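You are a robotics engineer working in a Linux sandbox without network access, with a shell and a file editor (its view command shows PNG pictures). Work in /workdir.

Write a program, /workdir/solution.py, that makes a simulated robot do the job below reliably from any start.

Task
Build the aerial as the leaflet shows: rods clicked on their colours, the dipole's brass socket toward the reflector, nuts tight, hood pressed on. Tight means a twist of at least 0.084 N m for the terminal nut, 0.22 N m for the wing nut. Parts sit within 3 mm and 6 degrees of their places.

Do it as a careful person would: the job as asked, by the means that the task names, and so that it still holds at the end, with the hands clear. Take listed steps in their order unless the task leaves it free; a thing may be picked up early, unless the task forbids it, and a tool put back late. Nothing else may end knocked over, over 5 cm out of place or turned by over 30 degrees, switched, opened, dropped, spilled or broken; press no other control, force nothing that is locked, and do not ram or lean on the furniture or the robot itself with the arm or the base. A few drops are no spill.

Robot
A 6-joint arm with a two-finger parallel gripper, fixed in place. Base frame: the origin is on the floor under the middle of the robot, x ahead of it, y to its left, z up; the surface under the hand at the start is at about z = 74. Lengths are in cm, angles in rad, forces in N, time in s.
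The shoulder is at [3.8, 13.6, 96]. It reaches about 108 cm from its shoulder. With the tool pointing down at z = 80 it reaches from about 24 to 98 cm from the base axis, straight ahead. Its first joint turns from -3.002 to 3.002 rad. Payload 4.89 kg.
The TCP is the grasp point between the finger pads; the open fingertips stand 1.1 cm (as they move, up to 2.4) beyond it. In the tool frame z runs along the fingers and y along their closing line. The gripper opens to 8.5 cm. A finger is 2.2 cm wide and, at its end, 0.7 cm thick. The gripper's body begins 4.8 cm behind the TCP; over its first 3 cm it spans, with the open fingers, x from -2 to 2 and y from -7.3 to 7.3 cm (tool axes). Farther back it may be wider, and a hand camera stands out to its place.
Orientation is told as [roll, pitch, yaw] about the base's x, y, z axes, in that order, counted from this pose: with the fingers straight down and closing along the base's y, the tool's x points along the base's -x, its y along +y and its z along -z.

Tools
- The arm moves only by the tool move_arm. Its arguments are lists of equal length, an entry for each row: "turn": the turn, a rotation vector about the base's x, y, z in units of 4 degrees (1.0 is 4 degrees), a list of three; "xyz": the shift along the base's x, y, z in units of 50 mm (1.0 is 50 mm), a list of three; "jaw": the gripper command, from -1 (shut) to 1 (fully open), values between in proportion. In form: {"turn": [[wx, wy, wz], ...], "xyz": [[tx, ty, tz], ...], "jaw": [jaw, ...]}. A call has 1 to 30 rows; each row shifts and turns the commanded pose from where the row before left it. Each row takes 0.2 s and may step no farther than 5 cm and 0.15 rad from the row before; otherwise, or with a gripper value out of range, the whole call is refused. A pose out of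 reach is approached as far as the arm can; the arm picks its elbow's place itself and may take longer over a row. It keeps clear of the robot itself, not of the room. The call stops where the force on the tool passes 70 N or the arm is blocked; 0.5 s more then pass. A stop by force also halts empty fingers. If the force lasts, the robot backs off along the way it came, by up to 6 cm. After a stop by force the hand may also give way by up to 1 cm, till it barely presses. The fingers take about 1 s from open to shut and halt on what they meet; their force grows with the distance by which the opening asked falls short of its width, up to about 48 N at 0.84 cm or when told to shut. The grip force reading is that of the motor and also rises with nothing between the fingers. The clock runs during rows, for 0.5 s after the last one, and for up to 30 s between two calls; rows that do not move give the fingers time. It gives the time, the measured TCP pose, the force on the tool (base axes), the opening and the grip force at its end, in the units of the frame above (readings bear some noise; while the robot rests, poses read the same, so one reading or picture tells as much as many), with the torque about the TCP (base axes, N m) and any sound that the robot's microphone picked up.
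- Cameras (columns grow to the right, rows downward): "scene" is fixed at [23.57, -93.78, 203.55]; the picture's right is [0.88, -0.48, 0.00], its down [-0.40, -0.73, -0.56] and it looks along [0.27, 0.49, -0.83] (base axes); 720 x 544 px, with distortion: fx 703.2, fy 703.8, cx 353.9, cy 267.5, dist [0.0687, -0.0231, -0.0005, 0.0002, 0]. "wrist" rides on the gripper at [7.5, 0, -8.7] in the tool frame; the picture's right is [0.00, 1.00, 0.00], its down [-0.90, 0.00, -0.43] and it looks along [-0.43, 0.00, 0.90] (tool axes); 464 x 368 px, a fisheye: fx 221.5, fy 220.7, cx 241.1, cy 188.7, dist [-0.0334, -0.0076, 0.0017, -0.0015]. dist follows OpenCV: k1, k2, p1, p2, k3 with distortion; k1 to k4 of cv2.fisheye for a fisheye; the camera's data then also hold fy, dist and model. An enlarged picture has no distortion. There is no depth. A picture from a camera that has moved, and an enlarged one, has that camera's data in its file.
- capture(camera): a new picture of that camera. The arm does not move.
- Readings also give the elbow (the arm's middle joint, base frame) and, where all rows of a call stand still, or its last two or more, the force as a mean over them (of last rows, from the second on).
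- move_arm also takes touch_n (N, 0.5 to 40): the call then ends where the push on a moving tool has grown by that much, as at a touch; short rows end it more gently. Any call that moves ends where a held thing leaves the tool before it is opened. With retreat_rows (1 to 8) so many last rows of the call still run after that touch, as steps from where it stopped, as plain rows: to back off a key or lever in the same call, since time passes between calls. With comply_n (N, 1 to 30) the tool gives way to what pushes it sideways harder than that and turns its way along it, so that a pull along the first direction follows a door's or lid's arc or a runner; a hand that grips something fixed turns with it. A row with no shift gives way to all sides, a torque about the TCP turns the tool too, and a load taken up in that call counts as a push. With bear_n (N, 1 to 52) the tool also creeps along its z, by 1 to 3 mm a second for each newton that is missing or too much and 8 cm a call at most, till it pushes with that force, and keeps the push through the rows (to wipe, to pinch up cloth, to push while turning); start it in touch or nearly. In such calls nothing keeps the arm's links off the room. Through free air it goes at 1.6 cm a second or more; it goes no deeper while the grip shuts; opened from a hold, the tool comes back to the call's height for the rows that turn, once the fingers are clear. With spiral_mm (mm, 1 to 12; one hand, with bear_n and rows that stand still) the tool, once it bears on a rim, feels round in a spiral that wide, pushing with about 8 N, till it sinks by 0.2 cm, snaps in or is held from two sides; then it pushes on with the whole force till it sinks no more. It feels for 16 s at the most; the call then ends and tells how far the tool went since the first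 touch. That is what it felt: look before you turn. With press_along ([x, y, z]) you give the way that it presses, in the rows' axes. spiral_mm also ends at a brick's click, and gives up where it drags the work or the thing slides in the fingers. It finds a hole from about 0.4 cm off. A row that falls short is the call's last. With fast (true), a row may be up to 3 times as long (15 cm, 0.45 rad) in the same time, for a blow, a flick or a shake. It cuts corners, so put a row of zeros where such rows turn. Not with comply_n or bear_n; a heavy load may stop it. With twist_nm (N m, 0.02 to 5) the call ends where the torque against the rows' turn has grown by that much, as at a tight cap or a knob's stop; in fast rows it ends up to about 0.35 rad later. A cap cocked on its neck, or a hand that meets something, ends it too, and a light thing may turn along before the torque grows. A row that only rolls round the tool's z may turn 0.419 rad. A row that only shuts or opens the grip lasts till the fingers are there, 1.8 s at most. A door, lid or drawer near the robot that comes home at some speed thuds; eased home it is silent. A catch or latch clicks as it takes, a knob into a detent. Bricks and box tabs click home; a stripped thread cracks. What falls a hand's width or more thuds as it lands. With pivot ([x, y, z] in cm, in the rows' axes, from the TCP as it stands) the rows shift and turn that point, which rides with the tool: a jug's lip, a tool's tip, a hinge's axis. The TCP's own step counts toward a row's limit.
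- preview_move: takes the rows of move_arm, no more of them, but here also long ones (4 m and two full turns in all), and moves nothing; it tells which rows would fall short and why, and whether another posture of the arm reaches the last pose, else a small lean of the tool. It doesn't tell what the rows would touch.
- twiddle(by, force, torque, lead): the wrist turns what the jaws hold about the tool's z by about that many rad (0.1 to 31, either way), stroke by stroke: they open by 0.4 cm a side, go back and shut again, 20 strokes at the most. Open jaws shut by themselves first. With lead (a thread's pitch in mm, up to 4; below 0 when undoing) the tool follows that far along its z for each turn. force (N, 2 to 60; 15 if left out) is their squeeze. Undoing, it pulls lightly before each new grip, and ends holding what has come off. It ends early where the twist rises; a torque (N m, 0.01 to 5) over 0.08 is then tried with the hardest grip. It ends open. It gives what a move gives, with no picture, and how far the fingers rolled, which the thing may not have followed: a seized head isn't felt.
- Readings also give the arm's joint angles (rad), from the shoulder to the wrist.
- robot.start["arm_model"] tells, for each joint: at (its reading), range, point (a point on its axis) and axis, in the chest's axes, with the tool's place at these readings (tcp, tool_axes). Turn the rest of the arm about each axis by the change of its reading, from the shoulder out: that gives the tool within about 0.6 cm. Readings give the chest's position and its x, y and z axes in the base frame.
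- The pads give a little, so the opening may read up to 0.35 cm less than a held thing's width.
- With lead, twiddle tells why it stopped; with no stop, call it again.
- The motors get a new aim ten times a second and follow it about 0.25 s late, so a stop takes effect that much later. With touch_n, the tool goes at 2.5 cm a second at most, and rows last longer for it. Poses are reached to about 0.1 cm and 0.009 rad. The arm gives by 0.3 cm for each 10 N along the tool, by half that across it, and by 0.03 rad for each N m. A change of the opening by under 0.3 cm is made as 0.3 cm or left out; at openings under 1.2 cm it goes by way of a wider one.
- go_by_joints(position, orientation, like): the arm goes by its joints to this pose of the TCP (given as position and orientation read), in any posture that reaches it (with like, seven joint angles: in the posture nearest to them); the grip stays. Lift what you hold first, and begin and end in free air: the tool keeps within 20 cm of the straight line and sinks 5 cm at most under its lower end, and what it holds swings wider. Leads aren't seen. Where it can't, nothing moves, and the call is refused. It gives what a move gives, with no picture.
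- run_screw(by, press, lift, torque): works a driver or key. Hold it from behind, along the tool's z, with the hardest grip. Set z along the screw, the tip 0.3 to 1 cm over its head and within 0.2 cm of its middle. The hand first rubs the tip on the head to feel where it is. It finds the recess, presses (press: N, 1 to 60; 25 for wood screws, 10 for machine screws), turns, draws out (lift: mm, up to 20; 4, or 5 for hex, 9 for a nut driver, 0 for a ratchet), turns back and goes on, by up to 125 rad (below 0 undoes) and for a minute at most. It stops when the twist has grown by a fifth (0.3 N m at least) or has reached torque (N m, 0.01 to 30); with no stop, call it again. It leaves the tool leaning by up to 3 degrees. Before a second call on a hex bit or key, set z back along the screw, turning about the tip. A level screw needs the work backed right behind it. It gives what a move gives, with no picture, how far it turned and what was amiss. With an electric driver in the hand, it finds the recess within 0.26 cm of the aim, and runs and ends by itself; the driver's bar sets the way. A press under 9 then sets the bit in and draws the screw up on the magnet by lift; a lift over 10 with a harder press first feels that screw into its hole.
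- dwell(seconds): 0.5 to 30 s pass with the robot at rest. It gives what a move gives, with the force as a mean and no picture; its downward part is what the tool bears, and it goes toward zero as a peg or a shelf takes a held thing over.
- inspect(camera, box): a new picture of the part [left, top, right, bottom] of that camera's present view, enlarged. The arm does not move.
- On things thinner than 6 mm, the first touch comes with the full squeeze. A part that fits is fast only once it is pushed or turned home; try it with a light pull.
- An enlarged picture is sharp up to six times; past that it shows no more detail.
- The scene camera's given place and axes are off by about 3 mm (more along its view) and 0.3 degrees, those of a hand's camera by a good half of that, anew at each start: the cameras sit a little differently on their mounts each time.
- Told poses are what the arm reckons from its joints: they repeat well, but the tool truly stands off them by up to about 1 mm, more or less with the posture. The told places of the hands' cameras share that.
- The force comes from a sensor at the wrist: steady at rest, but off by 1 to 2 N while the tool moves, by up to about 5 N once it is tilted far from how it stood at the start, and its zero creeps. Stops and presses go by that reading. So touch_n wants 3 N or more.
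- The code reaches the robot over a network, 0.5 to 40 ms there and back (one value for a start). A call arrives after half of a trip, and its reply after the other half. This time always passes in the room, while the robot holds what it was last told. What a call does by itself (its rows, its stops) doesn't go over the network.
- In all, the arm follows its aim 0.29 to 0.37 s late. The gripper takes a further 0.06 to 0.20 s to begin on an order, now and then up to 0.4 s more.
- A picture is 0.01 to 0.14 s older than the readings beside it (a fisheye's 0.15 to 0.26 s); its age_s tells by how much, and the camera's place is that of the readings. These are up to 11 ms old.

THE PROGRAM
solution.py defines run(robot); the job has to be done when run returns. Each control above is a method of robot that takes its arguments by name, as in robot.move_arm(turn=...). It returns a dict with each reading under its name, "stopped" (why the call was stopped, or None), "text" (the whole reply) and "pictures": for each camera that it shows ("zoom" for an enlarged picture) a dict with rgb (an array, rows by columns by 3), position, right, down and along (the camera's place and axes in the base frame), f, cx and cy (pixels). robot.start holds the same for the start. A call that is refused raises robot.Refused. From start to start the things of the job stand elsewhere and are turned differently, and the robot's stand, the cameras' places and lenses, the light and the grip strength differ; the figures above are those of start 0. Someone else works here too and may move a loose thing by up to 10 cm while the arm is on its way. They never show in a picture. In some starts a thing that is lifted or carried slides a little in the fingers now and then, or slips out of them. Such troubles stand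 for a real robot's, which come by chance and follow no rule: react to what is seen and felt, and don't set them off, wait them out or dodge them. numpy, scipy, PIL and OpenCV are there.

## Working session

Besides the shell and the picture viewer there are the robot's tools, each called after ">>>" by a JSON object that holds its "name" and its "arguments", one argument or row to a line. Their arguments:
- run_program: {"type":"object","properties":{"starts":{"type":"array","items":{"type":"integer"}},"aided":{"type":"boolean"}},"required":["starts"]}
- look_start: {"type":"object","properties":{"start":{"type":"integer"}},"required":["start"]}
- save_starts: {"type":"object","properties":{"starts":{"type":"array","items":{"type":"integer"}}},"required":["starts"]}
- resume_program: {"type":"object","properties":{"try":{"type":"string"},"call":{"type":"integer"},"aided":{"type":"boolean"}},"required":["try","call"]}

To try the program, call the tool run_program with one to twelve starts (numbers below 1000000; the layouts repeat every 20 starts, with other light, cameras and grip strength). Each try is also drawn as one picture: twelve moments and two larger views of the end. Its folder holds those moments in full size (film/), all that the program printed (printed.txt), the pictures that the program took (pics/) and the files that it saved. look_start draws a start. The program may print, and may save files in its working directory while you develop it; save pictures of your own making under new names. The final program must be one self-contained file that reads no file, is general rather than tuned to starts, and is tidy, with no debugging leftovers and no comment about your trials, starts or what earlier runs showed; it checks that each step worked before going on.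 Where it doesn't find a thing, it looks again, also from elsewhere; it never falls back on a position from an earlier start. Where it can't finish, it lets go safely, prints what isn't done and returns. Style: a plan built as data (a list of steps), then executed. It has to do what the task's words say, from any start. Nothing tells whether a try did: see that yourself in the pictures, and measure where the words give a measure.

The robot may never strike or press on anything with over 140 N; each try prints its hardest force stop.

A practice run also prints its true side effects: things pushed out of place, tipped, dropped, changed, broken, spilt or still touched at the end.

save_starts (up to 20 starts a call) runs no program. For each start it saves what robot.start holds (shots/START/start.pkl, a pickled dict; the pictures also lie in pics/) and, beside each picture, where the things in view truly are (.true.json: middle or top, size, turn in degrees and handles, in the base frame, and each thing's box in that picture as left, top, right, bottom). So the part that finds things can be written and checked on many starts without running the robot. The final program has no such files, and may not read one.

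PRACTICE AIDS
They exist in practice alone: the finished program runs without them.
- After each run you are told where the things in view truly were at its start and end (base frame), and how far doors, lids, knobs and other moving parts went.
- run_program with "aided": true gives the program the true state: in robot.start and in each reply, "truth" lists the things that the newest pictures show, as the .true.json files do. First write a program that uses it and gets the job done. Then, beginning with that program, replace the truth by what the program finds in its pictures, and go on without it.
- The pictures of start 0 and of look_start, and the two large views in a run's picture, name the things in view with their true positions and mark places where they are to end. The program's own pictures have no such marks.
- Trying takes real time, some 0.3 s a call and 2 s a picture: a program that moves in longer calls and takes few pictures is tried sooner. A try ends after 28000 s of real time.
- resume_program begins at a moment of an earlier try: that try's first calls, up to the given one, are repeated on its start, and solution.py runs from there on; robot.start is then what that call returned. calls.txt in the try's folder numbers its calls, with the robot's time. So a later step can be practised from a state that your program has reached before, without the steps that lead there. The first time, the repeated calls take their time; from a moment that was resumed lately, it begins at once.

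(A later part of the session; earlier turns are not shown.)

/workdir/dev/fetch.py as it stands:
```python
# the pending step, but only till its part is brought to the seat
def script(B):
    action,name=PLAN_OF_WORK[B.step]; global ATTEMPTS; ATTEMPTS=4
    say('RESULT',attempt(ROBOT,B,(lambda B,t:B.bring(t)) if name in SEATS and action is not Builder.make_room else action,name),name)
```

```bash
cd /workdir && grep -n "^class \|^    def \|^def " src/*.py | head -220
```

```text
src/10_geometry.py:25:def unit(v):
src/10_geometry.py:30:def rot(vector):
src/10_geometry.py:34:def rotvec(matrix):
src/10_geometry.py:38:def pose(place=(0, 0, 0), axes=np.eye(3)):
src/10_geometry.py:46:def inv(T):
src/10_geometry.py:51:def carry(T, points):
src/10_geometry.py:56:def at(T, point):
src/10_geometry.py:60:def shifted(T, step):
src/10_geometry.py:64:def turned(T, vector, centre):
src/10_geometry.py:69:def swing_onto(a, b):
src/10_geometry.py:75:def gap(A, B):
src/10_geometry.py:80:def stride(A, B):
src/10_geometry.py:85:def line(A, B, step, swing):
src/10_geometry.py:93:def wrap(angle):
src/20_shapes.py:6:def box(colour, xs, ys, zs, bevel=0.0, frame=pose()):
src/20_shapes.py:11:def tube(colour, start, end, radius):
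src/20_shapes.py:18:def both(size):
src/20_shapes.py:22:def spread(half, spacing, ends=False):
src/20_shapes.py:28:def ring(radius, spacing, least):
src/20_shapes.py:34:def rim(centre, radius):
src/20_shapes.py:39:def stripe(middle, along, half, normal):
src/20_shapes.py:44:def globe(n):
src/20_shapes.py:53:def solid_skin(solid, spacing, ends):
src/20_shapes.py:72:def solid_edges(solid, spacing):
src/20_shapes.py:90:class Shape:
src/20_shapes.py:93:    def __init__(self, solids, marks=(), spacing=0.5):
src/20_shapes.py:109:    def bare(self, samples, margin):
src/20_shapes.py:118:    def distances(self, points):
src/20_shapes.py:127:    def spans(self, eye, rays, which=slice(None), slack=0.0):
src/20_shapes.py:143:    def hides(self, points, eye, own=None):
src/20_shapes.py:152:    def shown(self):
src/20_shapes.py:159:def saddle(colour, length):
src/20_shapes.py:164:def rod_shape(colour, length):
src/20_shapes.py:170:def dipole_shape():
src/20_shapes.py:179:def jig_shape():
src/20_shapes.py:192:def batten_shape(length):
src/30_arm.py:6:def fingertip(opening):
src/30_arm.py:11:class Setback(Exception):
src/30_arm.py:15:class Arm:
src/30_arm.py:18:    def __init__(self, robot, room):
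src/30_arm.py:24:    def note(self, reply):
src/30_arm.py:32:    def rows(self, poses):
src/30_arm.py:38:    def move(self, *goals, step=4.5, swing=0.14, rest=0, loaded=False, **options):
src/30_arm.py:59:    def travel(self, goal):
src/30_arm.py:76:    def check_load(self):
src/30_arm.py:87:    def asked(self):
src/30_arm.py:91:    def back_off(self, path):
src/30_arm.py:98:    def halted(self, path, yields):
src/30_arm.py:105:    def reckon(self):
src/30_arm.py:114:    def set_jaws(self, opening, rows=2):
src/30_arm.py:119:    def spread(self):
src/30_arm.py:127:    def dwell(self, seconds=0.5):
src/30_arm.py:130:    def roll(self, tool=None):
src/30_arm.py:134:    def roll_by(self, angle, swing=0.41, **options):
src/40_motion.py:3:class Linkage:
src/40_motion.py:6:    def __init__(self, start):
src/40_motion.py:17:    def solve(self, T):
src/40_motion.py:40:    def sweep(self, A, B):
src/40_motion.py:56:    def posed(self, q):
src/40_motion.py:64:    def detour(self, A, B, arm_share, hand_share):
src/40_motion.py:74:    def balls(self, places):
src/40_motion.py:82:    def own_gap(self, tools, balls):
src/40_motion.py:100:def hand_balls(opening):
src/40_motion.py:115:class Thing:
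src/40_motion.py:118:    def __init__(self, name, kind=None):
src/40_motion.py:124:    def guesses(self):
src/40_motion.py:127:    def lose(self):
src/40_motion.py:132:    def possible(self, places):
src/40_motion.py:136:    def middle(self):
src/40_motion.py:139:    def distance(self, points, within, T=None):
src/40_motion.py:154:class Room:
src/40_motion.py:159:    def __init__(self, linkage, things):
src/40_motion.py:163:    def others(self, *skip):
src/40_motion.py:166:    def inland(self, points):
src/40_motion.py:170:    def may_hold(self, thing, points):
src/40_motion.py:180:    def buried(self, thing, points):
src/40_motion.py:186:    def seat_of(self, part):
src/40_motion.py:189:    def off_site(self, points):
src/40_motion.py:194:    def clearance(self, points, radii=0.0, skip=(), bench=True):
src/40_motion.py:213:    def hand_gap(self, tools, opening, skip=(), bench=True):
src/40_motion.py:217:    def arm_gap(self, tools):
src/40_motion.py:224:    def gap(self, tools, opening, load=None):
src/40_motion.py:232:    def passable(self, path, opening, load, margin):
src/40_motion.py:244:    def raised(self, T, height, opening, load):
src/40_motion.py:254:    def roomier(self, T, opening, load):
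src/40_motion.py:261:    def route(self, A, B, opening, load=None, margin=2.0):
src/50_pictures.py:28:def colour_bins(rgb):
src/50_pictures.py:34:def colour_density(scatter, *shades, n=100000):
src/50_pictures.py:45:def densities():
src/50_pictures.py:50:def stray_density():
src/50_pictures.py:56:def hand_shape(opening):
src/50_pictures.py:64:def camera_of(picture):
src/50_pictures.py:68:class View:
src/50_pictures.py:71:    def __init__(self, picture, tool, opening):
src/50_pictures.py:78:    def adjust(self, correction, gains):
src/50_pictures.py:86:    def project(self, points):
src/50_pictures.py:91:    def cells(self, pixels):
src/50_pictures.py:99:    def grid(self):
src/50_pictures.py:103:    def floor(self, height=0.0):
src/50_pictures.py:108:    def layer(self, shape, T):
src/50_pictures.py:125:    def expect(self, things):
src/50_pictures.py:135:class Evidence:
src/50_pictures.py:138:    def __init__(self, view, shape, known):
src/50_pictures.py:152:    def weigh(self, poses, some=slice(None)):
src/50_pictures.py:171:    def spots(self):
src/55_fitting.py:11:def rests_of(kind):
src/55_fitting.py:19:def laid(shape, middles, axes, lifts=0.0):
src/55_fitting.py:26:def lowest(shape, poses):
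src/55_fitting.py:30:class Search:
src/55_fitting.py:33:    def __init__(self, thing, views, known, dice):
src/55_fitting.py:38:    def weigh(self, poses, samples=None):
src/55_fitting.py:44:    def score(self, poses, samples=None):
src/55_fitting.py:55:    def quality(self, T):
src/55_fitting.py:60:    def seeds(self, allowed, count):
src/55_fitting.py:78:    def offspring(self, poses, stride):
src/55_fitting.py:99:    def distinct(self, poses, scores, count, apart):
src/55_fitting.py:109:    def run(self, allowed, guesses=(), count=8000):
src/55_fitting.py:123:def contour(shape, T, view, depth):
src/55_fitting.py:147:def common_shift(strength, normals, weights, reach):
src/55_fitting.py:157:def edge_offsets(view, pixels, normals, weights, reach):
src/55_fitting.py:174:def nudged(T, step, centre):
src/55_fitting.py:178:def edge_equations(shape, T, view, depth, reach):
src/55_fitting.py:192:def fit_edges(shape, T, views, known, freedom, reach=0.35, axes=np.eye(3)):
src/55_fitting.py:211:def fit_mount(jig, views, known, gains):
src/55_fitting.py:232:def reds_at(view, places):
src/55_fitting.py:238:def knurl_lead(T, views):
src/55_fitting.py:251:def hollow_lead(T, views):
src/55_fitting.py:263:def plain_lead(T, views):
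src/55_fitting.py:271:def stud_lead(T, views):
src/55_fitting.py:282:def overturned(thing, T):
src/60_eyes.py:7:def greenish(rgb):
src/60_eyes.py:13:def green_plan(picture):
src/60_eyes.py:24:def bench_in(pictures):
src/60_eyes.py:59:class Eyes:
src/60_eyes.py:62:    def __init__(self, robot, arm, room):
src/60_eyes.py:69:    def known(self, *skip):
src/60_eyes.py:72:    def view(self, target, radius):
src/60_eyes.py:85:    def stances(self, target, sights, yaws, tilts, distances, banks=(0,)):
src/60_eyes.py:96:    def find_bench(self):
src/60_eyes.py:107:    def look(self, target, radius, tools, costs, floor):
src/60_eyes.py:117:    def overview(self, yaw):
src/60_eyes.py:129:    def site_views(self):
src/60_eyes.py:141:    def begin(self):
src/60_eyes.py:153:    def survey(self, of_site):
src/60_eyes.py:157:    def search(self, thing, views):
src/60_eyes.py:160:    def gone(self, thing, views):
src/60_eyes.py:164:    def identify(self, views):
src/60_eyes.py:184:    def aligned(self, thing, T, views):
src/60_eyes.py:192:    def off_centre(view):
src/60_eyes.py:198:    def correct(self, correction, views):
src/60_eyes.py:203:    def calibrate(self, earlier):
src/60_eyes.py:222:    def viewpoints(self, thing, yaw):
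src/60_eyes.py:237:    def follow(self, things, views):
src/60_eyes.py:244:    def study(self, thing, yaw=0.0):
src/60_eyes.py:269:    def settled(self, thing, T, edges, views):
src/60_eyes.py:278:    def rivals(self, thing, T, search, views):
src/60_eyes.py:289:    def locate(self, thing):
src/60_eyes.py:299:    def still_there(self, thing):
src/60_eyes.py:307:    def in_hand(self, thing, hold):
src/60_eyes.py:316:    def focus(self, thing, T):
src/60_eyes.py:322:    def right_way_round(thing, T, search, views):
src/65_planning.py:14:def flat_pinch(axis, xs, ys, zs, cost=0.0):
src/65_planning.py:20:def tube_pinches(x, z, ys, ways, cost):
src/65_planning.py:26:def pinches_of(kind):
src/65_planning.py:46:def pinch_grips(shape, pinch):
src/65_planning.py:76:def grips_of(kind):
src/65_planning.py:81:def rough_grips(thing):
src/65_planning.py:99:def twins(kind, T):
src/65_planning.py:105:def spare(width):
src/65_planning.py:110:def tightness(gaps, least):
src/65_planning.py:115:def by_width(widths, function):
src/65_planning.py:123:def headroom(tools, widths):
src/65_planning.py:125:    def lowest_ball(which, width):
src/65_planning.py:132:def lean_cost(tools):
src/65_planning.py:137:def bench_cost(T, grips):
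src/65_planning.py:146:def landings_of(kind):
src/65_planning.py:153:def landing_cost(kind, landing, grips):
src/65_planning.py:158:def righting_grips(kind, landing):
src/65_planning.py:169:class Planner:
src/65_planning.py:172:    def __init__(self, room):
src/65_planning.py:176:    def reach_cost(self, tools):
src/65_planning.py:183:    def pick_cost(self, tools):
src/65_planning.py:187:    def room_cost(self, tools, widths, thing):
src/65_planning.py:195:    def shortlist(self, costs, count):
src/65_planning.py:200:    def reachable(self, thing):
src/65_planning.py:209:    def ways_out(self, thing, count=700):
src/65_planning.py:230:    def along(start, way, rise):
src/65_planning.py:235:    def clear_way(self, tool, opening, ways, skip):
src/65_planning.py:245:    def way_in(self, tool, width):
src/65_planning.py:251:    def complete(self, thing, tools, grips, target_for, limit=np.inf):
src/65_planning.py:270:    def to_seat(self, thing, seat, lenient):
src/65_planning.py:291:    def to_bench(self, thing, limit=np.inf):
src/65_planning.py:305:    def anyhow(self, thing):
src/65_planning.py:312:    def spot_for(self, load, tool, width):
src/65_planning.py:318:    def spots(self, thing, landing):
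src/65_planning.py:340:    def best_spot(self, poses, costs, load, width, start):
src/65_planning.py:352:    def to_open(self, thing):
src/65_planning.py:368:    def by_the_end(self, rod):
src/65_planning.py:374:    def sweep(self, thing, rod, move):
src/65_planning.py:403:    def in_the_way(self, thing):
src/70_handling.py:7:class Hands:
src/70_handling.py:10:    def __init__(self, arm, eyes, planner):
src/70_handling.py:14:    def pick(self, thing, move):
src/70_handling.py:38:    def tool_for(self, T, height=0.0):
src/70_handling.py:42:    def load_height(self):
src/70_handling.py:45:    def hover(self, T, height):
src/70_handling.py:52:    def let_go(self, T=None):
src/70_handling.py:61:    def put_down(self, T):
src/70_handling.py:67:    def free(self):
src/70_handling.py:79:    def rake(self, thing):
src/70_handling.py:99:    def snatch(self, thing):
src/70_handling.py:107:    def drag(self, thing):
src/70_handling.py:121:    def dislodge(self, thing):
src/70_handling.py:129:    def put_aside(self, thing, limit=FAIR_COST, depth=0):
src/70_handling.py:141:    def fetch(self, thing, seat):
src/80_building.py:28:class Builder:
src/80_building.py:31:    def __init__(self, robot):
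src/80_building.py:39:    def find(self, jig):
src/80_building.py:50:    def covered_by(self, element):
src/80_building.py:57:    def make_room(self, element):
```

```bash
cd /workdir && cat src/70_handling.py
```

```text
# ---------------------------------------------------------------- picking up and putting down

SQUEEZE = {"hood": 0.4}
FAIR_COST = 2.5


class Hands:
    """Picks things up, carries them and puts them down."""

    def __init__(self, arm, eyes, planner):
        self.arm, self.eyes, self.planner = arm, eyes, planner
        self.resorts = deque([self.rake, self.snatch, self.drag])

    def pick(self, thing, move):
        """Grips a thing and gets it clear. Unless that works, the planner will prefer other grips from then on."""
        arm, (start, grip) = self.arm, move.way_in
        self.planner.misses.append(grip)
        arm.set_jaws(spare(move.width), 1)
        arm.travel(start)
        if not self.eyes.still_there(thing):
            raise Setback("the %s has moved" % thing.name)
        arm.move(shifted(grip, unit((start - grip)[:3, 3])), grip, step=0.5, touch_n=5, rest=1)
        if gap(arm.tool, grip)[0] > 0.3:
            arm.move(start)
            raise Setback("the fingers met something on their way to the %s" % thing.name)
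        arm.gripped = arm.set_jaws(0 if move.rough else move.width - SQUEEZE.get(thing.kind, 0.9), 3)
        if not (0.2 if move.rough else move.width - 0.38) < arm.gripped < move.width + 0.25:
            arm.set_jaws(spare(move.width))
            arm.move(start)
            raise Setback("the fingers did not close on the %s as they should" % thing.name)
        arm.load = Load(thing, shifted(move.hold, at(inv(arm.tool), grip[:3, 3]) * [1, 0, 1]))
        for T in move.way_out:
            if not arm.move(T, step=1.5):
                arm.move(T, step=0.5, touch_n=10)
        arm.check_load()
        self.planner.misses.pop()

    def tool_for(self, T, height=0.0):
        """The tool's pose that has the load this high above a pose."""
        return shifted(T @ inv(self.arm.load.hold), height * Z)

    def load_height(self):
        return lowest(self.arm.load.thing.shape, self.arm.aim @ self.arm.load.hold)

    def hover(self, T, height):
        """Carries the load to this high above a pose, and makes up for how it has slid."""
        self.arm.travel(self.tool_for(T, height + 1.0))
        self.arm.load = self.arm.load._replace(hold=self.eyes.in_hand(*self.arm.load))
        self.arm.move(self.tool_for(T, height))
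        self.arm.check_load()

    def let_go(self, T=None):
        """Opens the fingers, leaving the load where it is or where it will settle, and draws back."""
        arm = self.arm
        thing, hold = arm.load
        thing.pose, arm.load = arm.tool @ hold if T is None else T, None
        arm.set_jaws(spare(arm.gripped + 0.1), 3)
        way = self.planner.way_in(arm.aim, arm.gripped + 0.1)
        arm.move(shifted(arm.aim, -3.5 * arm.aim[:3, 2]) if way is None else way[0], step=1.2)

    def put_down(self, T):
        self.hover(T, 0.8)
        self.arm.move(self.tool_for(T, -0.12), step=0.12, touch_n=3)
        self.arm.check_load()
        self.let_go(T)

    def free(self):
        """Puts down whatever the hand still holds: on a bare spot, or for want of one on what is under it."""
        arm = self.arm
        if arm.load:
            arm.move(shifted(arm.aim, np.clip(13 - self.load_height(), 0, 3.5) * Z), step=1.0)
            arm.check_load()
            spot = self.planner.spot_for(arm.load, arm.aim, arm.opening)
            if spot is not None:
                arm.travel(self.tool_for(spot, 2.0))
            arm.move(shifted(arm.aim, -(self.load_height() + 1.0) * Z), step=0.15, touch_n=3)
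            self.let_go()

    def rake(self, thing):
        """Sweeps a small thing into the open with a loose rod; tells whether there was a way to."""
        arm, rods = self.arm, [t for t in self.arm.room.others(thing) if t.kind.endswith("rod") and not t.built]
        for rod in rods if thing.shape.radius < 5 else []:
            self.eyes.locate(rod)
            move = self.planner.by_the_end(rod) if thing.pose is not None else None
            stops = move and self.planner.sweep(thing, rod, move)
            if stops is not None:
                self.pick(rod, move)
                self.hover(stops[0], 0.0)
                outside, behind, beyond = self.tool_for(stops)
                if arm.move(behind, step=0.4, touch_n=4):
                    arm.move(beyond, step=0.3, touch_n=4)
                    thing.pose = shifted(thing.pose, (arm.aim - behind)[:3, 3])
                    arm.move(behind, step=1.2)
                arm.move(outside, step=1.2)
                self.free()
                return True
        return False

    def snatch(self, thing):
        """Gets a nut out in a rough grip; tells whether there was a way to."""
        move = self.planner.anyhow(thing) if thing.kind.endswith("nut") else None
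        if move is not None:
            self.pick(thing, move)
            self.free()
        return move is not None

    def drag(self, thing):
        """Draws a thing into the open under the shut fingers; tells whether there was a way to."""
        arm, way = self.arm, self.planner.to_open(thing)
        if way is not None:
            step = (way[1] - way[0])[:3, 3]
            arm.set_jaws(0)
            arm.travel(shifted(way[0], 1.5 * Z))
            arm.move(shifted(way[0], -0.4 * Z), step=0.15, touch_n=4, loaded=True)
            arm.move(arm.aim, rest=3, bear_n=7)
            arm.move(shifted(arm.aim, step), step=0.3, bear_n=7)
            arm.move(shifted(arm.aim, 3 * Z), step=1.2)
            thing.pose = shifted(thing.pose, step)
        return way is not None

    def dislodge(self, thing):
        """Gets a thing out of a spot where no proper grip reaches it. A resort that fails comes last from then on."""
        for _ in range(len(self.resorts)):
            self.resorts.rotate(-1)
            if thing.pose is None or self.resorts[-1](thing):
                return self.resorts.rotate(1)
        raise Setback("there is no way to grip the %s" % thing.name)

    def put_aside(self, thing, limit=FAIR_COST, depth=0):
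        """Moves a thing to a bare spot; if it is hemmed in, a loose part that is in its way instead, or else dislodges it."""
        move = self.planner.to_bench(thing, limit)
        if move is not None:
            self.pick(thing, move)
            return self.put_down(move.target)
        hindrance = self.planner.in_the_way(thing) if depth < 2 else None
        if hindrance is None:
            return self.dislodge(thing)
        self.eyes.locate(hindrance)
        return self.put_aside(hindrance, limit, depth + 1)

    def fetch(self, thing, seat):
        """Takes a thing in a grip that suits its seat, first standing it up if need be; returns the seat turned to suit.

        The reflector's legs are too short for a leaning hand to stand it up on the bench, so it goes to its seat from its side.
        """
        for attempt in range(6):
            self.eyes.locate(thing)
            lenient = attempt > 1 or (thing.kind == "reflector" and thing.pose[2, 2] < 0.5)
            move = self.planner.to_seat(thing, seat, lenient)
            if move is not None:
                self.pick(thing, move)
                return move.target
            self.put_aside(thing, FAIR_COST + 0.5 * attempt)
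        raise Setback("the %s won't stand up" % thing.name)
```

```bash
cd /workdir && cat src/80_building.py src/90_plan.py
```

```text
# ---------------------------------------------------------------- building

THINGS = [*FLAT, "dipole", *(colour + " rod" for colour in ROD_LENGTHS), "reflector", "hood", "balun",
          "first nut", "second nut", "wing nut"]

# How high above its seat each part first meets the aerial, below what height it is caught there, and below what height it has
# gone down beside it. A part that is farther aside than ASTRAY has missed its seat, too.
HEIGHTS = {"reflector": (1.8, 0.4, -0.5), "wing nut": (1.0, 0.85, 0.2), "dipole": (1.2, 0.6, -0.5), "balun": (1.05, 0.4, -0.5),
           "nut": (0.9, 0.82, 0.2), "hood": (2.3, 0.42, -0.5), **{colour + " rod": (1.2, 0.6, -0.5) for colour in ROD_LENGTHS}}
ASTRAY = 0.6

# The parts that nothing guides along the boom while they are let down.
STRADDLING = ["dipole", *(colour + " rod" for colour in ROD_LENGTHS)]

# How the fingers drive a nut: the height of their tips above its seat at the first stroke and at the last, their opening while
# they drive and while they go back, the play before the nut follows, the fewest strokes and the twist to reach (N m).
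# They work the wing nut as a fork round its hub.
Drive = namedtuple("Drive", "first_tips tips shut loose play strokes twist")
DRIVES = {"wing nut": Drive(0.5, 0.37, 1.7, 4.7, 0.49, 1, 0.33), "nut": Drive(1.7, 1.36, 0.4, 2.3, 1.2, 8, 0.11)}

# Readings of the last joint: the highest from which a nut's first turn fits in, where strokes end, and where a binding one may.
THREAD_START, STROKE_END, ROLL_END = -0.3, 1.9, 2.75

# Forces (N): the hardest press on a clip, and the sideways push from which a twist isn't the nut's but that of something beside it.
HARDEST_PRESS, RUBBING = 56, 10


class Builder:
    """The steps of the job. Each checks its result, and raises Setback if it has to be tried anew."""

    def __init__(self, robot):
        kinds = {"first nut": "nut", "second nut": "nut"}
        self.things = {name: Thing(name, kinds.get(name)) for name in THINGS}
        self.room = Room(Linkage(robot.start), self.things)
        self.arm = Arm(robot, self.room)
        self.eyes, self.planner = Eyes(robot, self.arm, self.room), Planner(self.room)
        self.hands = Hands(self.arm, self.eyes, self.planner)

    def find(self, jig):
        """Surveys the bench and measures the jig."""
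        views = self.eyes.begin()
        if jig.pose is None or self.things["leaflet"].pose is None:
            raise Setback("the jig or the leaflet is not to be seen")
        self.eyes.calibrate(views)
        jig.built = True
        for name in SEATS:
            if self.things[name].pose is None or self.things[name].shape.radius < 2.5:
                self.eyes.locate(self.things[name])

    def covered_by(self, element):
        """The loose parts on the aerial's site that an element would make hard to get at."""
        place = carry(self.room.seat_of(element), element.shape.outline)
        outlines = {t: carry(t.pose, t.shape.outline) for t in self.room.others(element) if t.name in SEATS and not t.built}
        return [t for t, outline in outlines.items()
                if self.room.off_site(outline).min() < 0.5 and cdist(outline[:, :2], place[:, :2]).min() < 8]

    def make_room(self, element):
        """Takes away the parts that an element would cover."""
        for _ in SEATS:
            for part in self.covered_by(element)[:1]:
                self.eyes.locate(part)
                self.hands.put_aside(part)

    def offset(self, seat):
        """Where the load stands, seen from a seat."""
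        return (inv(seat) @ self.arm.tool @ self.arm.load.hold)[:3, 3]

    def bring(self, part):
        """Fetches a part and lets it down on its seat till it is caught there; returns the seat turned to suit."""
        arm, (entry, caught, missed) = self.arm, HEIGHTS[part.kind]
        seat = self.hands.fetch(part, self.room.seat_of(part))
        if part.kind in DRIVES:
            seat = seat @ pose(axes=rot(max(arm.roll(self.hands.tool_for(seat)) - THREAD_START + 0.05, 0) * Z))
        self.hands.hover(seat, entry + 0.4)
        ways, aim = np.array([part.kind not in STRADDLING, 1, 0]), seat
        for _ in range(4):
            arm.move(self.hands.tool_for(aim, -0.05), step=0.2, touch_n=5, loaded=True)
            arm.check_load()
            *aside, height = self.offset(seat)
            if height < missed or np.hypot(*aside) > ASTRAY:
                break
            if height < caught:
                return seat
            arm.move(arm.aim, rest=9, bear_n=8, spiral_mm=4, press_along=[0, 0, -1])
            arm.check_load()
            if self.offset(seat)[2] < missed:
                break
            aim = seat @ pose(self.offset(seat) * ways)
            arm.move(self.hands.tool_for(aim, self.offset(seat)[2] + 0.25), loaded=True)
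        raise Setback("the %s does not go onto its seat" % part.name)

    def lay_on(self, part):
        """Leaves a part lying in its seat."""
        self.hands.let_go(self.bring(part))
        if not self.eyes.still_there(part):
            raise Setback("the %s does not stay in its seat" % part.name)
        part.built = True

    def click_on(self, part):
        """Lays a part in its seat and presses on its middle with the shut fingers, harder and harder till it snaps."""
        arm = self.arm
        if not part.built:
            arm.heard = ""
            self.lay_on(part)
        upright = rot(swing_onto(arm.aim[:3, 2], -Z)) @ arm.aim[:3, :3]
        above = pose(part.pose[:3, 3] + (part.shape.high[2] + fingertip(0) + 1.0) * Z, upright)
        arm.set_jaws(0)
        arm.travel(above)
        arm.move(shifted(above, -2.4 * Z), step=0.2, touch_n=3, loaded=True)
        for _ in range(14):
            if "snap" not in arm.heard and arm.force[2] < HARDEST_PRESS:
                arm.move(shifted(arm.aim, -0.2 * Z), rest=1, loaded=True)
        arm.move(shifted(above, 1.5 * Z), step=1.5)
        if arm.heard.rfind("snap") <= arm.heard.rfind("pop"):
            part.built = False
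            raise Setback("the %s does not click" % part.name)

    def regain(self, nut):
        """Feels whether a nut sits on its stud already, as it may after a setback, and if so grips it there."""
        arm, drive, place = self.arm, DRIVES[nut.kind], self.room.seat_of(nut)[:3, 3]
        tools = twins("nut", pose(place + (drive.tips + fingertip(drive.shut)) * Z, TOOL_DOWN))
        tool = tools[self.planner.reach_cost(tools).argmin()]
        nut.pose, nut.built = None, False
        arm.spread()
        arm.set_jaws(drive.loose, 3)
        arm.travel(shifted(tool, 3.5 * Z))
        if arm.move(tool, step=0.5, touch_n=5) and arm.set_jaws(0.4, 5) > 0.9:
            axes = tool[:3, :3] @ TOOL_DOWN @ rot((arm.opening > 2.5) * np.pi / 2 * Z)
            arm.load, arm.gripped = Load(nut, inv(arm.tool) @ pose(place + HEIGHTS[nut.kind][1] * Z, axes)), arm.opening
        else:
            arm.set_jaws(drive.loose)
            arm.move(shifted(tool, 3.5 * Z))

    def start_thread(self, nut):
        """Turns a nut on its stud under a light push till the thread holds it against a light pull."""
        arm = self.arm
        for _ in range(3):
            arm.roll_by(min(THREAD_START - arm.roll(), 0), 0.2, loaded=True)
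            arm.check_load()
            arm.roll_by(STROKE_END - THREAD_START, 0.15, bear_n=4)
            arm.check_load()
            bearing = arm.tool
            arm.move(shifted(bearing, 0.5 * Z), step=0.17, rest=1, loaded=True)
            arm.check_load()
            held = arm.tool[2, 3] - bearing[2, 3] < 0.18
            arm.move(shifted(bearing, 0.1 * Z), step=0.2, loaded=True)
            if held:
                nut.pose, nut.built, arm.load = pose(self.room.seat_of(nut)[:3, 3], (bearing @ arm.load.hold)[:3, :3]), True, None
                return
        raise Setback("the thread does not take the %s" % nut.name)

    def stroke(self, nut, centre, binds):
        """Takes a nut afresh and turns it, in small steps once it binds; returns the twists of these steps, sorted."""
        arm, drive, twists = self.arm, DRIVES[nut.kind], [0.0] * 3
        arm.move(pose(centre, arm.aim[:3, :3]))
        square = arm.roll() - np.arctan2(*(inv(nut.pose) @ arm.aim)[:2, 1])
        arm.roll_by((square + ROLL_END) % np.pi - ROLL_END - arm.roll(), rest=2)
        zero = arm.torque[2]
        arm.set_jaws(drive.shut)
        binds = (binds or not arm.roll_by(STROKE_END - arm.roll(), twist_nm=0.7 * drive.twist, loaded=True)
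                 or arm.torque[2] - zero > 0.6 * drive.twist)
        while binds and arm.roll() < ROLL_END and twists[-3] < drive.twist and np.hypot(*arm.force[:2]) < RUBBING:
            arm.move(pose(centre, arm.aim[:3, :3] @ rot(0.1 * Z)), rest=1, loaded=True)
            bisect.insort(twists, arm.torque[2] - zero)
        nut.pose = pose(nut.pose[:3, 3], rot(drive.play * Z) @ arm.aim[:3, :3] @ TOOL_DOWN)
        arm.set_jaws(drive.loose)
        return twists

    def tighten(self, nut):
        """Drives a nut down its thread till three readings of one stroke show it tight."""
        arm, drive, twists = self.arm, DRIVES[nut.kind], [0.0]
        axis = np.r_[arm.tool[:2, 3], nut.pose[2, 3] + fingertip(drive.shut)]
        arm.set_jaws(drive.loose)
        arm.move(arm.aim, rest=1)
        for count in range(1, 21):
            tips = np.interp(count, (1, 8), (drive.first_tips, drive.tips))
            twists = self.stroke(nut, axis + tips * Z, twists[-1] > 0.6 * drive.twist)
            if count >= drive.strokes and twists[-3] >= drive.twist:
                break
        arm.move(shifted(arm.aim, 3.5 * Z), step=1.2)
        if twists[-3] < drive.twist:
            raise Setback("the %s does not come tight" % nut.name)

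    def screw_on(self, nut):
        if nut.built or nut.pose is None:
            self.regain(nut)
        if not self.arm.load:
            self.bring(nut)
        self.start_thread(nut)
        self.tighten(nut)

    def withdraw(self, jig):
        self.arm.spread()
        self.arm.travel(self.room.raised(self.arm.aim, 22, FULL_OPENING, None))
# ---------------------------------------------------------------- the plan

PLAN_OF_WORK = [
    (Builder.find, "jig"),
    (Builder.make_room, "reflector"),
    (Builder.lay_on, "reflector"),
    (Builder.screw_on, "wing nut"),
    (Builder.make_room, "dipole"),
    (Builder.click_on, "dipole"),
    (Builder.lay_on, "balun"),
    (Builder.screw_on, "first nut"),
    (Builder.screw_on, "second nut"),
    (Builder.click_on, "hood"),
    *((action, colour + " rod") for colour in ROD_LENGTHS for action in (Builder.make_room, Builder.click_on)),
    (Builder.withdraw, "jig"),
]
ATTEMPTS = 12


def attempt(robot, builder, action, name):
    """Carries out a step, trying anew after a setback; tells whether it was done."""
    for _ in range(ATTEMPTS):
        try:
            builder.hands.free()
            action(builder, builder.things[name])
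            return True
        except (Setback, robot.Refused) as trouble:
            print("%s, %s: %s" % (action.__name__, name, trouble))
    return False


def run(robot):
    builder = Builder(robot)
    for index, (action, name) in enumerate(PLAN_OF_WORK):
        if not attempt(robot, builder, action, name):
            print("Not done:", "; ".join("%s, %s" % (a.__name__, n) for a, n in PLAN_OF_WORK[index:-1]))
            attempt(robot, builder, *PLAN_OF_WORK[-1])
            return
    print("The aerial is built.")
```

```bash
cd /workdir && sed -n 215,332p src/60_eyes.py; sed -n 165,312p src/65_planning.py
```

```text
        aside = np.clip(np.median([self.off_centre(view) for view in fingers]), -0.15, 0.15)
        self.correct(shifted(self.correction, -aside * Y), earlier + views)
        jig.pose = fit_edges(jig.shape, jig.pose, views, self.known(jig), LEVEL, 0.2)[0]
        for thing in self.room.others(jig):
            freedom = LEVEL if thing.kind in FLAT else LOOSE
            thing.pose = fit_edges(thing.shape, thing.pose, earlier, self.known(thing), freedom, 0.6)[0]

    def viewpoints(self, thing, yaw):
        """Three tool poses from which as much as may be of a thing shows; None if the hand can't get near."""
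        target, shape = thing.middle(), thing.shape
        yaws = wrap(yaw + np.radians([0, 45, -45, 90, -90, 135, -135]))
        tools, costs = self.stances(target, SIGHTS, yaws, (0, 15, 30, 45, -25), (21, 26, 33), (0, 25, -25))
        marks = carry(thing.pose, shape.skin[self.dice.permutation(len(shape.skin))[:50], :3]) + 0.2 * Z
        near = [t for t in self.room.others(thing) if t.distance(target[None], 20)[0] < 20]
        best, chosen = np.inf, None
        for i in np.argsort(costs):
            if costs[i] < best and self.room.gap(tools[i], FULL_OPENING).min() > 2.2:
                hidden = np.mean([np.any([t.shape.hides(carry(inv(t.pose), marks), at(inv(t.pose), eye)) for t in near], 0)
                                  for eye in at(tools[i], self.mount[:3, 3])])
                best, chosen = min((best, chosen), (costs[i] + 1.5 * hidden + 3 * hidden ** 2, i), key=lambda pair: pair[0])
        return None if chosen is None else tools[chosen]

    def follow(self, things, views):
        """Seeks near by those of the things that the views show to have moved."""
        for thing in [t for t in things if not t.built and t.pose is not None and self.gone(t, views)]:
            search, before = self.search(thing, views), thing.middle()
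            T = search.run(lambda places: np.linalg.norm(places - before, axis=-1) < 14 + thing.shape.radius)
            thing.pose = self.aligned(thing, T, views) if T is not None and search.quality(T)[0] > FOUND + 0.1 else None

    def study(self, thing, yaw=0.0):
        """Measures a thing's pose from close by; tells whether it was there to be measured."""
        before, wide, close = thing.middle(), [], []
        self.arm.spread()
        tools = self.viewpoints(thing, yaw)
        if tools is None:
            return thing.lose()
        for tool in tools if gap(self.arm.aim, tools[0])[0] < gap(self.arm.aim, tools[-1])[0] else tools[::-1]:
            self.arm.travel(tool)
            wide.append(self.view(before, max(11, thing.shape.radius + 2)))
            close.append(self.view(before, min(thing.shape.radius + 1.6, 4.8)))
        self.follow([thing] + self.room.others(thing), wide)
        if thing.pose is None or np.linalg.norm(thing.middle() - before) > 1.5:
            return False
        views = close + wide if thing.shape.radius > 4 else close
        search = self.search(thing, views)
        T = search.run(lambda places: np.linalg.norm(places - before, axis=-1) < 3 + 0.3 * thing.shape.radius, [thing.pose], 4000)
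        fits = [self.settled(thing, *fit_edges(thing.shape, T, views, self.known(thing), LOOSE), views)]
        fits += self.rivals(thing, T, search, views) if thing.kind in ("reflector", "dipole", "hood") else []
        T, edges = max(fits, key=lambda fit: search.quality(fit[0])[0] + fit[1])
        thing.pose = self.right_way_round(thing, T, search, close)
        if search.quality(thing.pose)[0] + edges < 0.55 or edges < 0.25 or self.room.buried(thing, thing.middle()[None])[0]:
            return thing.lose()
        return np.linalg.norm(thing.middle() - before) < 1.5

    def settled(self, thing, T, edges, views):
        """The pose laid flat on the bench, where that fits the edges about as well and clashes with nothing."""
        upward = T[:3, :3] @ max(rests_of(thing.kind)[:, 2], key=lambda up: up @ T[2, :3])
        swing = swing_onto(upward, Z)
        flat = laid(thing.shape, at(T, thing.shape.middle), rot(swing) @ T[:3, :3])
        flat, share = fit_edges(thing.shape, flat, views, self.known(thing), FLUSH, 0.2 + 1.5 * np.linalg.norm(swing))
        free = self.room.clearance(carry(flat, thing.shape.outline), 0.0, (thing,), bench=False) > -0.1
        return (flat, share) if free and share > 0.85 * edges else (shifted(T, max(-lowest(thing.shape, T), 0) * Z), edges)

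    def rivals(self, thing, T, search, views):
        """More fits of a long thing of one colour, which looks much the same turned over or shifted along its length."""
        shape, known, across = thing.shape, self.known(thing), unit(np.cross(T[:3, 1], Z))
        level = np.c_[across, np.cross(Z, across), Z]
        middles = carry(pose(at(T, shape.middle), level), [(x, y, 0) for x in spread(1.6, 0.1) for y in spread(1.6, 0.15)])
        tipped = [rot(yaw * Z) @ level @ rest for rest in rests_of(thing.kind)[1:-1] for yaw in (0, np.pi)]
        grids = [laid(shape, middles, np.tile(axes, (len(middles), 1, 1))) for axes in tipped]
        loose = [T @ pose(y * Y) for y in both(0.45)] + [overturned(thing, T)] * (thing.kind == "reflector")
        return ([fit_edges(shape, grid[search.score(grid).argmax()], views, known, FLUSH) for grid in grids]
                + [self.settled(thing, *fit_edges(shape, near, views, known, LOOSE), views) for near in loose])

    def locate(self, thing):
        """Measures a thing's pose, seeking it by turns over the whole bench and round the jig if need be."""
        turns = itertools.cycle((False, True))
        for attempt in range(6):
            if thing.pose is None:
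                self.survey(next(turns))
            if thing.pose is not None and self.study(thing, self.dice.uniform(-1.5, 1.5) * (attempt > 1)):
                return
        raise Setback("the %s is not to be found" % thing.name)

    def still_there(self, thing):
        """Whether a picture of what lies before the fingers agrees with a thing's pose."""
        views = [self.view(self.focus(thing, thing.pose), min(thing.shape.radius + 1.5, 5))]
        T, edges = fit_edges(thing.shape, thing.pose, views, self.known(thing), NUDGED, 0.4, views[0].camera[:3, :3])
        quality, seen = self.search(thing, views).quality(T)
        moved = np.linalg.norm(at(T, thing.shape.middle) - thing.middle())
        return seen < 0.15 or (quality + edges > 0.2 and edges > 0.2 and moved < 0.35)

    def in_hand(self, thing, hold):
        """How a thing sits in the fingers: as supposed but for a small sideways error, unless it has clearly slid."""
        tool, shape, known = self.arm.tool, thing.shape, self.known(thing)
        views = [self.view(self.focus(thing, tool @ hold), min(shape.radius + 1.5, 5))]
        near, share = fit_edges(shape, tool @ hold, views, known, PINCHED, 0.15, tool[:3, :3])
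        far, better = max((fit_edges(shape, tool @ hold, views, known, SLID, reach, tool[:3, :3]) for reach in (0.5, 1.2)),
                          key=lambda fit: fit[1])
        return inv(tool) @ (far if better > share + 0.22 else near)

    def focus(self, thing, T):
        """The point of a thing's length that is nearest to the fingers."""
        along = at(inv(T), self.arm.tool[:3, 3])[1]
        return at(T, thing.shape.middle + Y * np.clip(along, *both(max(thing.shape.high[1] - 4, 0))))

    @staticmethod
    def right_way_round(thing, T, search, views):
        """Tells apart the poses of a thing that have almost the same outline."""
        if thing.kind in LEADS and LEADS[thing.kind](T, views) < 0:
            T = overturned(thing, T)
        if thing.kind == "dipole":
            twins = np.array([T, T @ pose(axes=rot(np.pi * Z))])
            return twins[search.weigh(twins)[0].argmax()]
        if thing.kind == "nut":
            level = unit(np.cross(Z, T[:3, 2])) if abs(T[2, 2]) < 0.95 else T[:3, 1]
            return pose(T[:3, 3], np.c_[np.cross(level, T[:3, 2]), level, T[:3, 2]])
        return T
    best = [np.flatnonzero(sides == side)[costs[sides == side].argmin()] for side in (False, True)]
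    return [(grips.tool[i], grips.width[i], costs[i]) for i in best if np.isfinite(costs[i])]


class Planner:
    """Chooses how to grip a thing, how to get it out, and where to put it down if it can't go straight to its seat."""

    def __init__(self, room):
        self.room, self.misses, self.dead_ends = room, [], []
        self.dice = np.random.default_rng(2)

    def reach_cost(self, tools):
        """The cost of the arm's posture at each tool pose and a little above it."""
        angles, slack, _ = self.room.linkage.solve(tools)
        slack = np.minimum(slack, self.room.linkage.solve(shifted(tools, 5 * Z))[1])
        costs = 0.02 * angles[:, 5] ** 2 + 0.3 * (1 - np.sin(angles[:, 4])) + 4 * np.maximum(0.3 - slack, 0)
        return np.where(slack > 0.17, costs, np.inf)

    def pick_cost(self, tools):
        """The cost of the arm's posture, and more where a grip has failed before."""
        return self.reach_cost(tools) + sum(0.8 * (stride(tools, T) < 5) for T in self.misses)

    def room_cost(self, tools, widths, thing):
        """The cost of the gaps that open hands and the arm keep at these tool poses."""
        skip = (thing,)
        gaps = by_width(widths, lambda which, width: np.minimum(
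            self.room.hand_gap(tools[which], spare(width), skip, bench=False),
            self.room.hand_gap(tools[which], width, skip, bench=False)))
        return tightness(gaps, 0.13) + tightness(self.room.arm_gap(tools) - 1.0, 0.2)

    def shortlist(self, costs, count):
        """The cheapest entries and a sample of the dearer ones."""
        finite = np.flatnonzero(np.isfinite(costs))
        return finite[np.argsort(costs[finite] - 0.25 * self.dice.gumbel(size=len(finite)))[:count]]

    def reachable(self, thing):
        """The grips that the arm can bring to a thing without touching the bench, with the thing's pose for each."""
        grips = grips_of(thing.kind)
        poses = twins(thing.kind, thing.pose)[:6 if thing.kind == "nut" else 1]
        costs = np.array([grips.cost + bench_cost(T, grips) for T in poses])
        which, index = np.nonzero(np.isfinite(costs))
        tools = poses[which] @ grips.tool[index]
        return tools, Grips(grips.tool[index], grips.width[index], costs[which, index] + self.pick_cost(tools))

    def ways_out(self, thing, count=700):
        """Lists of poses that get a thing clear, so that it can rise freely after the last; short ones come first."""
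        T, dice, found = thing.pose, self.dice, []
        ways = [[shifted(T, 3 * unit(Z + d))] for d in [0 * Z, *0.6 * ring(1, 9, 12)]]
        if gap(T, self.room.seat_of(thing))[0] < 1:
            return ways[:1]
        for length in np.linspace(1, 20 ** 0.5, count) ** 2:
            lifted = shifted(T, dice.uniform(0.55, 1.8) * Z)
            direction = rot(dice.choice([0, np.pi, *dice.uniform(-np.pi, np.pi, 4)]) * Z) @ unit(T[:3, 1] * [1, 1, 0])
            yaw = dice.choice([0, dice.uniform(-1, 1)]) * min(length / 5, 0.9)
            ways.append([lifted, shifted(turned(lifted, yaw * Z, thing.middle()), length * direction)])
        for way in ways:
            poses = self.along(T, way, 10)
            gaps = self.room.clearance(carry(poses, thing.shape.outline), 0.0, (thing,))
            if (gaps >= np.clip(0.15 * stride(poses, T) - 0.3, min(gaps[0], 0) - 0.1, 0.4)).all():
                found.append(way)
            if len(found) >= 14:
                break
        return found

    @staticmethod
    def along(start, way, rise):
        """Closely spaced poses from a start along a way, and straight up from its end."""
        stops = [start, *way, shifted(way[-1], rise * Z)]
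        return np.concatenate([start[None]] + [line(a, b, 0.7, 0.06) for a, b in zip(stops, stops[1:])])

    def clear_way(self, tool, opening, ways, skip):
        """The first of these lists of tool poses that the hand can follow and rise from; None if none."""
        for way in ways:
            tools = self.along(tool, way, 3)
            gaps = np.minimum(self.room.hand_gap(tools, opening, skip), self.room.arm_gap(tools) - 0.8)
            least, aloft = np.clip(gaps[0] - 0.3, 0.02, 0.25), shifted(way[-1], np.arange(4, 11)[:, None] * Z)
            if gaps[1:].min() >= least and self.room.hand_gap(aloft, opening, skip).min() >= least:
                return way
        return None

    def way_in(self, tool, width):
        """Where the open hand starts from to get to a grip, or goes to when it leaves it."""
        ways = [[shifted(tool, length * unit(share * Z - (1 - share) * tool[:3, 2]))]
                for length in (3.5, 7, 12) for share in (0, 0.5, 1)]
        return self.clear_way(tool, spare(width), ways, ())

    def complete(self, thing, tools, grips, target_for, limit=np.inf):
        """The cheapest of these grips for which there are ways in and out and a target."""
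        some = self.shortlist(np.where(grips.cost < limit, grips.cost, np.inf), 1500)
        if not len(some):
            return None
        costs = grips.cost[some] + self.room_cost(tools[some], grips.width[some], thing)
        costs[costs > limit] = np.inf
        ranked = [i for i in np.r_[np.argsort(costs)[:8], self.shortlist(costs, 50)] if np.isfinite(costs[i])]
        ways = self.ways_out(thing) if ranked else []
        for i in some[ranked] if ways else []:
            load, width = Load(thing, inv(grips.tool[i])), grips.width[i]
            way_in = self.way_in(tools[i], width)
            carried = (way @ inv(thing.pose) @ tools[i] for way in ways)
            way_out = None if way_in is None else self.clear_way(tools[i], width, carried, (thing,))
            target = None if way_out is None else target_for(load, width, way_out[-1])
            if target is not None:
                return Move(load.hold, width, [way_in[0], tools[i]], list(way_out), target)
        return None

    def to_seat(self, thing, seat, lenient):
        """A move that takes a thing to its seat, in an upright hand near its middle unless lenient; None if there is none."""
        tools, grips = self.reachable(thing)
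        offsets, turned_on = np.hypot(*grips.tool[:, :2, 3].T), thing.kind.endswith("nut")
        plain = (grips.tool[:, 2, 2] < -0.9999) & (offsets < (0.25 if turned_on else 3.0))
        costs = np.where(plain, 0, 1.5 + lean_cost(grips.tool) if lenient and not turned_on else np.inf)
        grips = grips._replace(cost=grips.cost + costs + offsets * (4 if turned_on else 0.15))
        suited = grips.tool[:, 2, 3] - fingertip(grips.width) > LEAST_TIPS.get(thing.kind, -9)
        keep = self.shortlist(np.where(suited, grips.cost, np.inf), 60 if thing.kind == "nut" else 400)
        tools, grips = tools[keep], Grips(*(column[keep] for column in grips))
        if not len(keep):
            return None
        seats = twins(thing.kind, seat)
        costs = np.array([self.reach_cost(T @ grips.tool) + self.room_cost(T @ grips.tool, grips.width, thing) for T in seats])

        def best_seat(load, width, start):
            i = np.abs(grips.tool - inv(load.hold)).sum((1, 2)).argmin()
            T = seats[costs[:, i].argmin()]
            return T if self.room.route(start, shifted(T @ grips.tool[i], 3 * Z), width, load) is not None else None
        return self.complete(thing, tools, grips._replace(cost=grips.cost + costs.min(0)), best_seat)

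    def to_bench(self, thing, limit=np.inf):
        """A move that puts a thing on a bare spot, as nearly upright as a grip within the limit of cost allows; else None."""
        tools, grips = self.reachable(thing)
        self.dead_ends.append((thing, thing.pose))
        ups = landings_of(thing.kind)[:, 2, 2]
        all_costs = np.array([grips.cost + landing_cost(thing.kind, i, grips) for i in range(len(ups))])
        for landing in np.argsort(all_costs.min(1, initial=9) - 2 * ups - 20 * np.digitize(ups, (-0.8, 0.8))):
            costs = all_costs[landing]
            spots = functools.cache(lambda: self.spots(thing, landing))
            move = self.complete(thing, tools, grips._replace(cost=costs), lambda *held: self.best_spot(*spots(), *held), limit)
            if move is not None:
                return move
        return self.to_bench(thing) if limit < np.inf else None

    def anyhow(self, thing):
        """A move that gets a thing out in a rough grip; None if there is none."""
        tools, grips = rough_grips(thing)
        costs = grips.cost + self.pick_cost(tools) + self.room_cost(tools, 0.3 * grips.width, thing)
        move = self.complete(thing, tools, grips._replace(cost=costs), lambda *held: thing.pose)
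        return move and move._replace(rough=True)

    def spot_for(self, load, tool, width):
```

```bash
cd /workdir && cat dev/ed.py; cat dev/at.py; cat dev/mk.sh; cat dev/full.py; ls runs | tail -20
```

```text
import glob
def sub(old,new,count=1):
    hits=[f for f in sorted(glob.glob('/workdir/src/*.py')) if old in open(f).read()]
    assert len(hits)==1,(hits,old)
    s=open(hits[0]).read(); assert s.count(old)==count,(s.count(old),old)
    open(hits[0],'w').write(s.replace(old,new))
def between(start,end,new):
    hits=[f for f in sorted(glob.glob('/workdir/src/*.py')) if start in open(f).read()]
    assert len(hits)==1,(hits,start)
    s=open(hits[0]).read(); i=s.index(start); j=len(s) if end is None else s.index(end,i+1)
    open(hits[0],'w').write(s[:i]+new+s[j:])
# at.py run call [script]: builds a dev solution that goes on from the end of the recorded study nearest to that call
exec(open('/workdir/dev/lib.py').read())
import zlib,base64,subprocess
run,n='runs/'+sys.argv[1],int(sys.argv[2])
e=[e for e in events(run) if e['what'] in('study','survey') and e['shots'] and e['shots'][0][0]<=n<=e['shots'][-1][0]+1][0]
calls={int(l.split()[0]):l.split()[-1] for l in open(run+'/calls.txt')}; k=e['shots'][-1][0]
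while calls[k]!='move_arm': k-=1
d=max((d for d in map(state_of,glob.glob(run+'/state_*.txt')) if d['n']<=k),key=lambda d:(d['n'],d['own']['step']))
for name,t in d['th'].items(): t.update(pose=e['after'][name],built=name in e['built'],missed=[])
d['a'].update(tool=e['tool'],aim=e['tool'],trust=0,jaw=1.0,load=None,opening=8.53); d['n']=k
open('tmp/state.txt','wb').write(base64.b64encode(zlib.compress(pickle.dumps(d))))
subprocess.run(['dev/mk.sh',sys.argv[3] if len(sys.argv)>3 else 'dev/fetch.py','tmp/state.txt'])
#!/bin/bash
# mk.sh script.py [state file]: builds a development solution.py; prints the call to resume from
cd /workdir; cat src/*.py dev/harness.py $1 > solution.py
if [ -n "$2" ]; then echo "STATE='$(cat $2)'" >> solution.py; python3 -c "
import pickle,zlib,base64;print('resume at call',pickle.loads(zlib.decompress(base64.b64decode(open('$2').read())))['n'])"; else echo "STATE=None" >> solution.py; fi
python3 -m py_compile solution.py
def script(B):
    t0=time.process_time()
    for i,(action,name) in enumerate(PLAN_OF_WORK):
        if i<getattr(B,'step',0): continue
        ok=attempt(ROBOT,B,action,name); B.step=i+1; save(B,'%02d'%i); log('=== done',ok,action.__name__,name,'t',B.arm.reply.get('t'),'cpu %d'%(time.process_time()-t0))
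        if not ok: say('FAILED',action.__name__,name); return
    say('BUILT')
088_start1055
089_start1055
090_start1055
091_start1059
091_start1060
091_start1061
091_start1062
091_start1063
091_start1064
092_start1065
092_start1066
092_start1067
092_start1068
092_start1069
092_start1070
093_start1070
094_start200
094_start201
094_start202
094_start203
```

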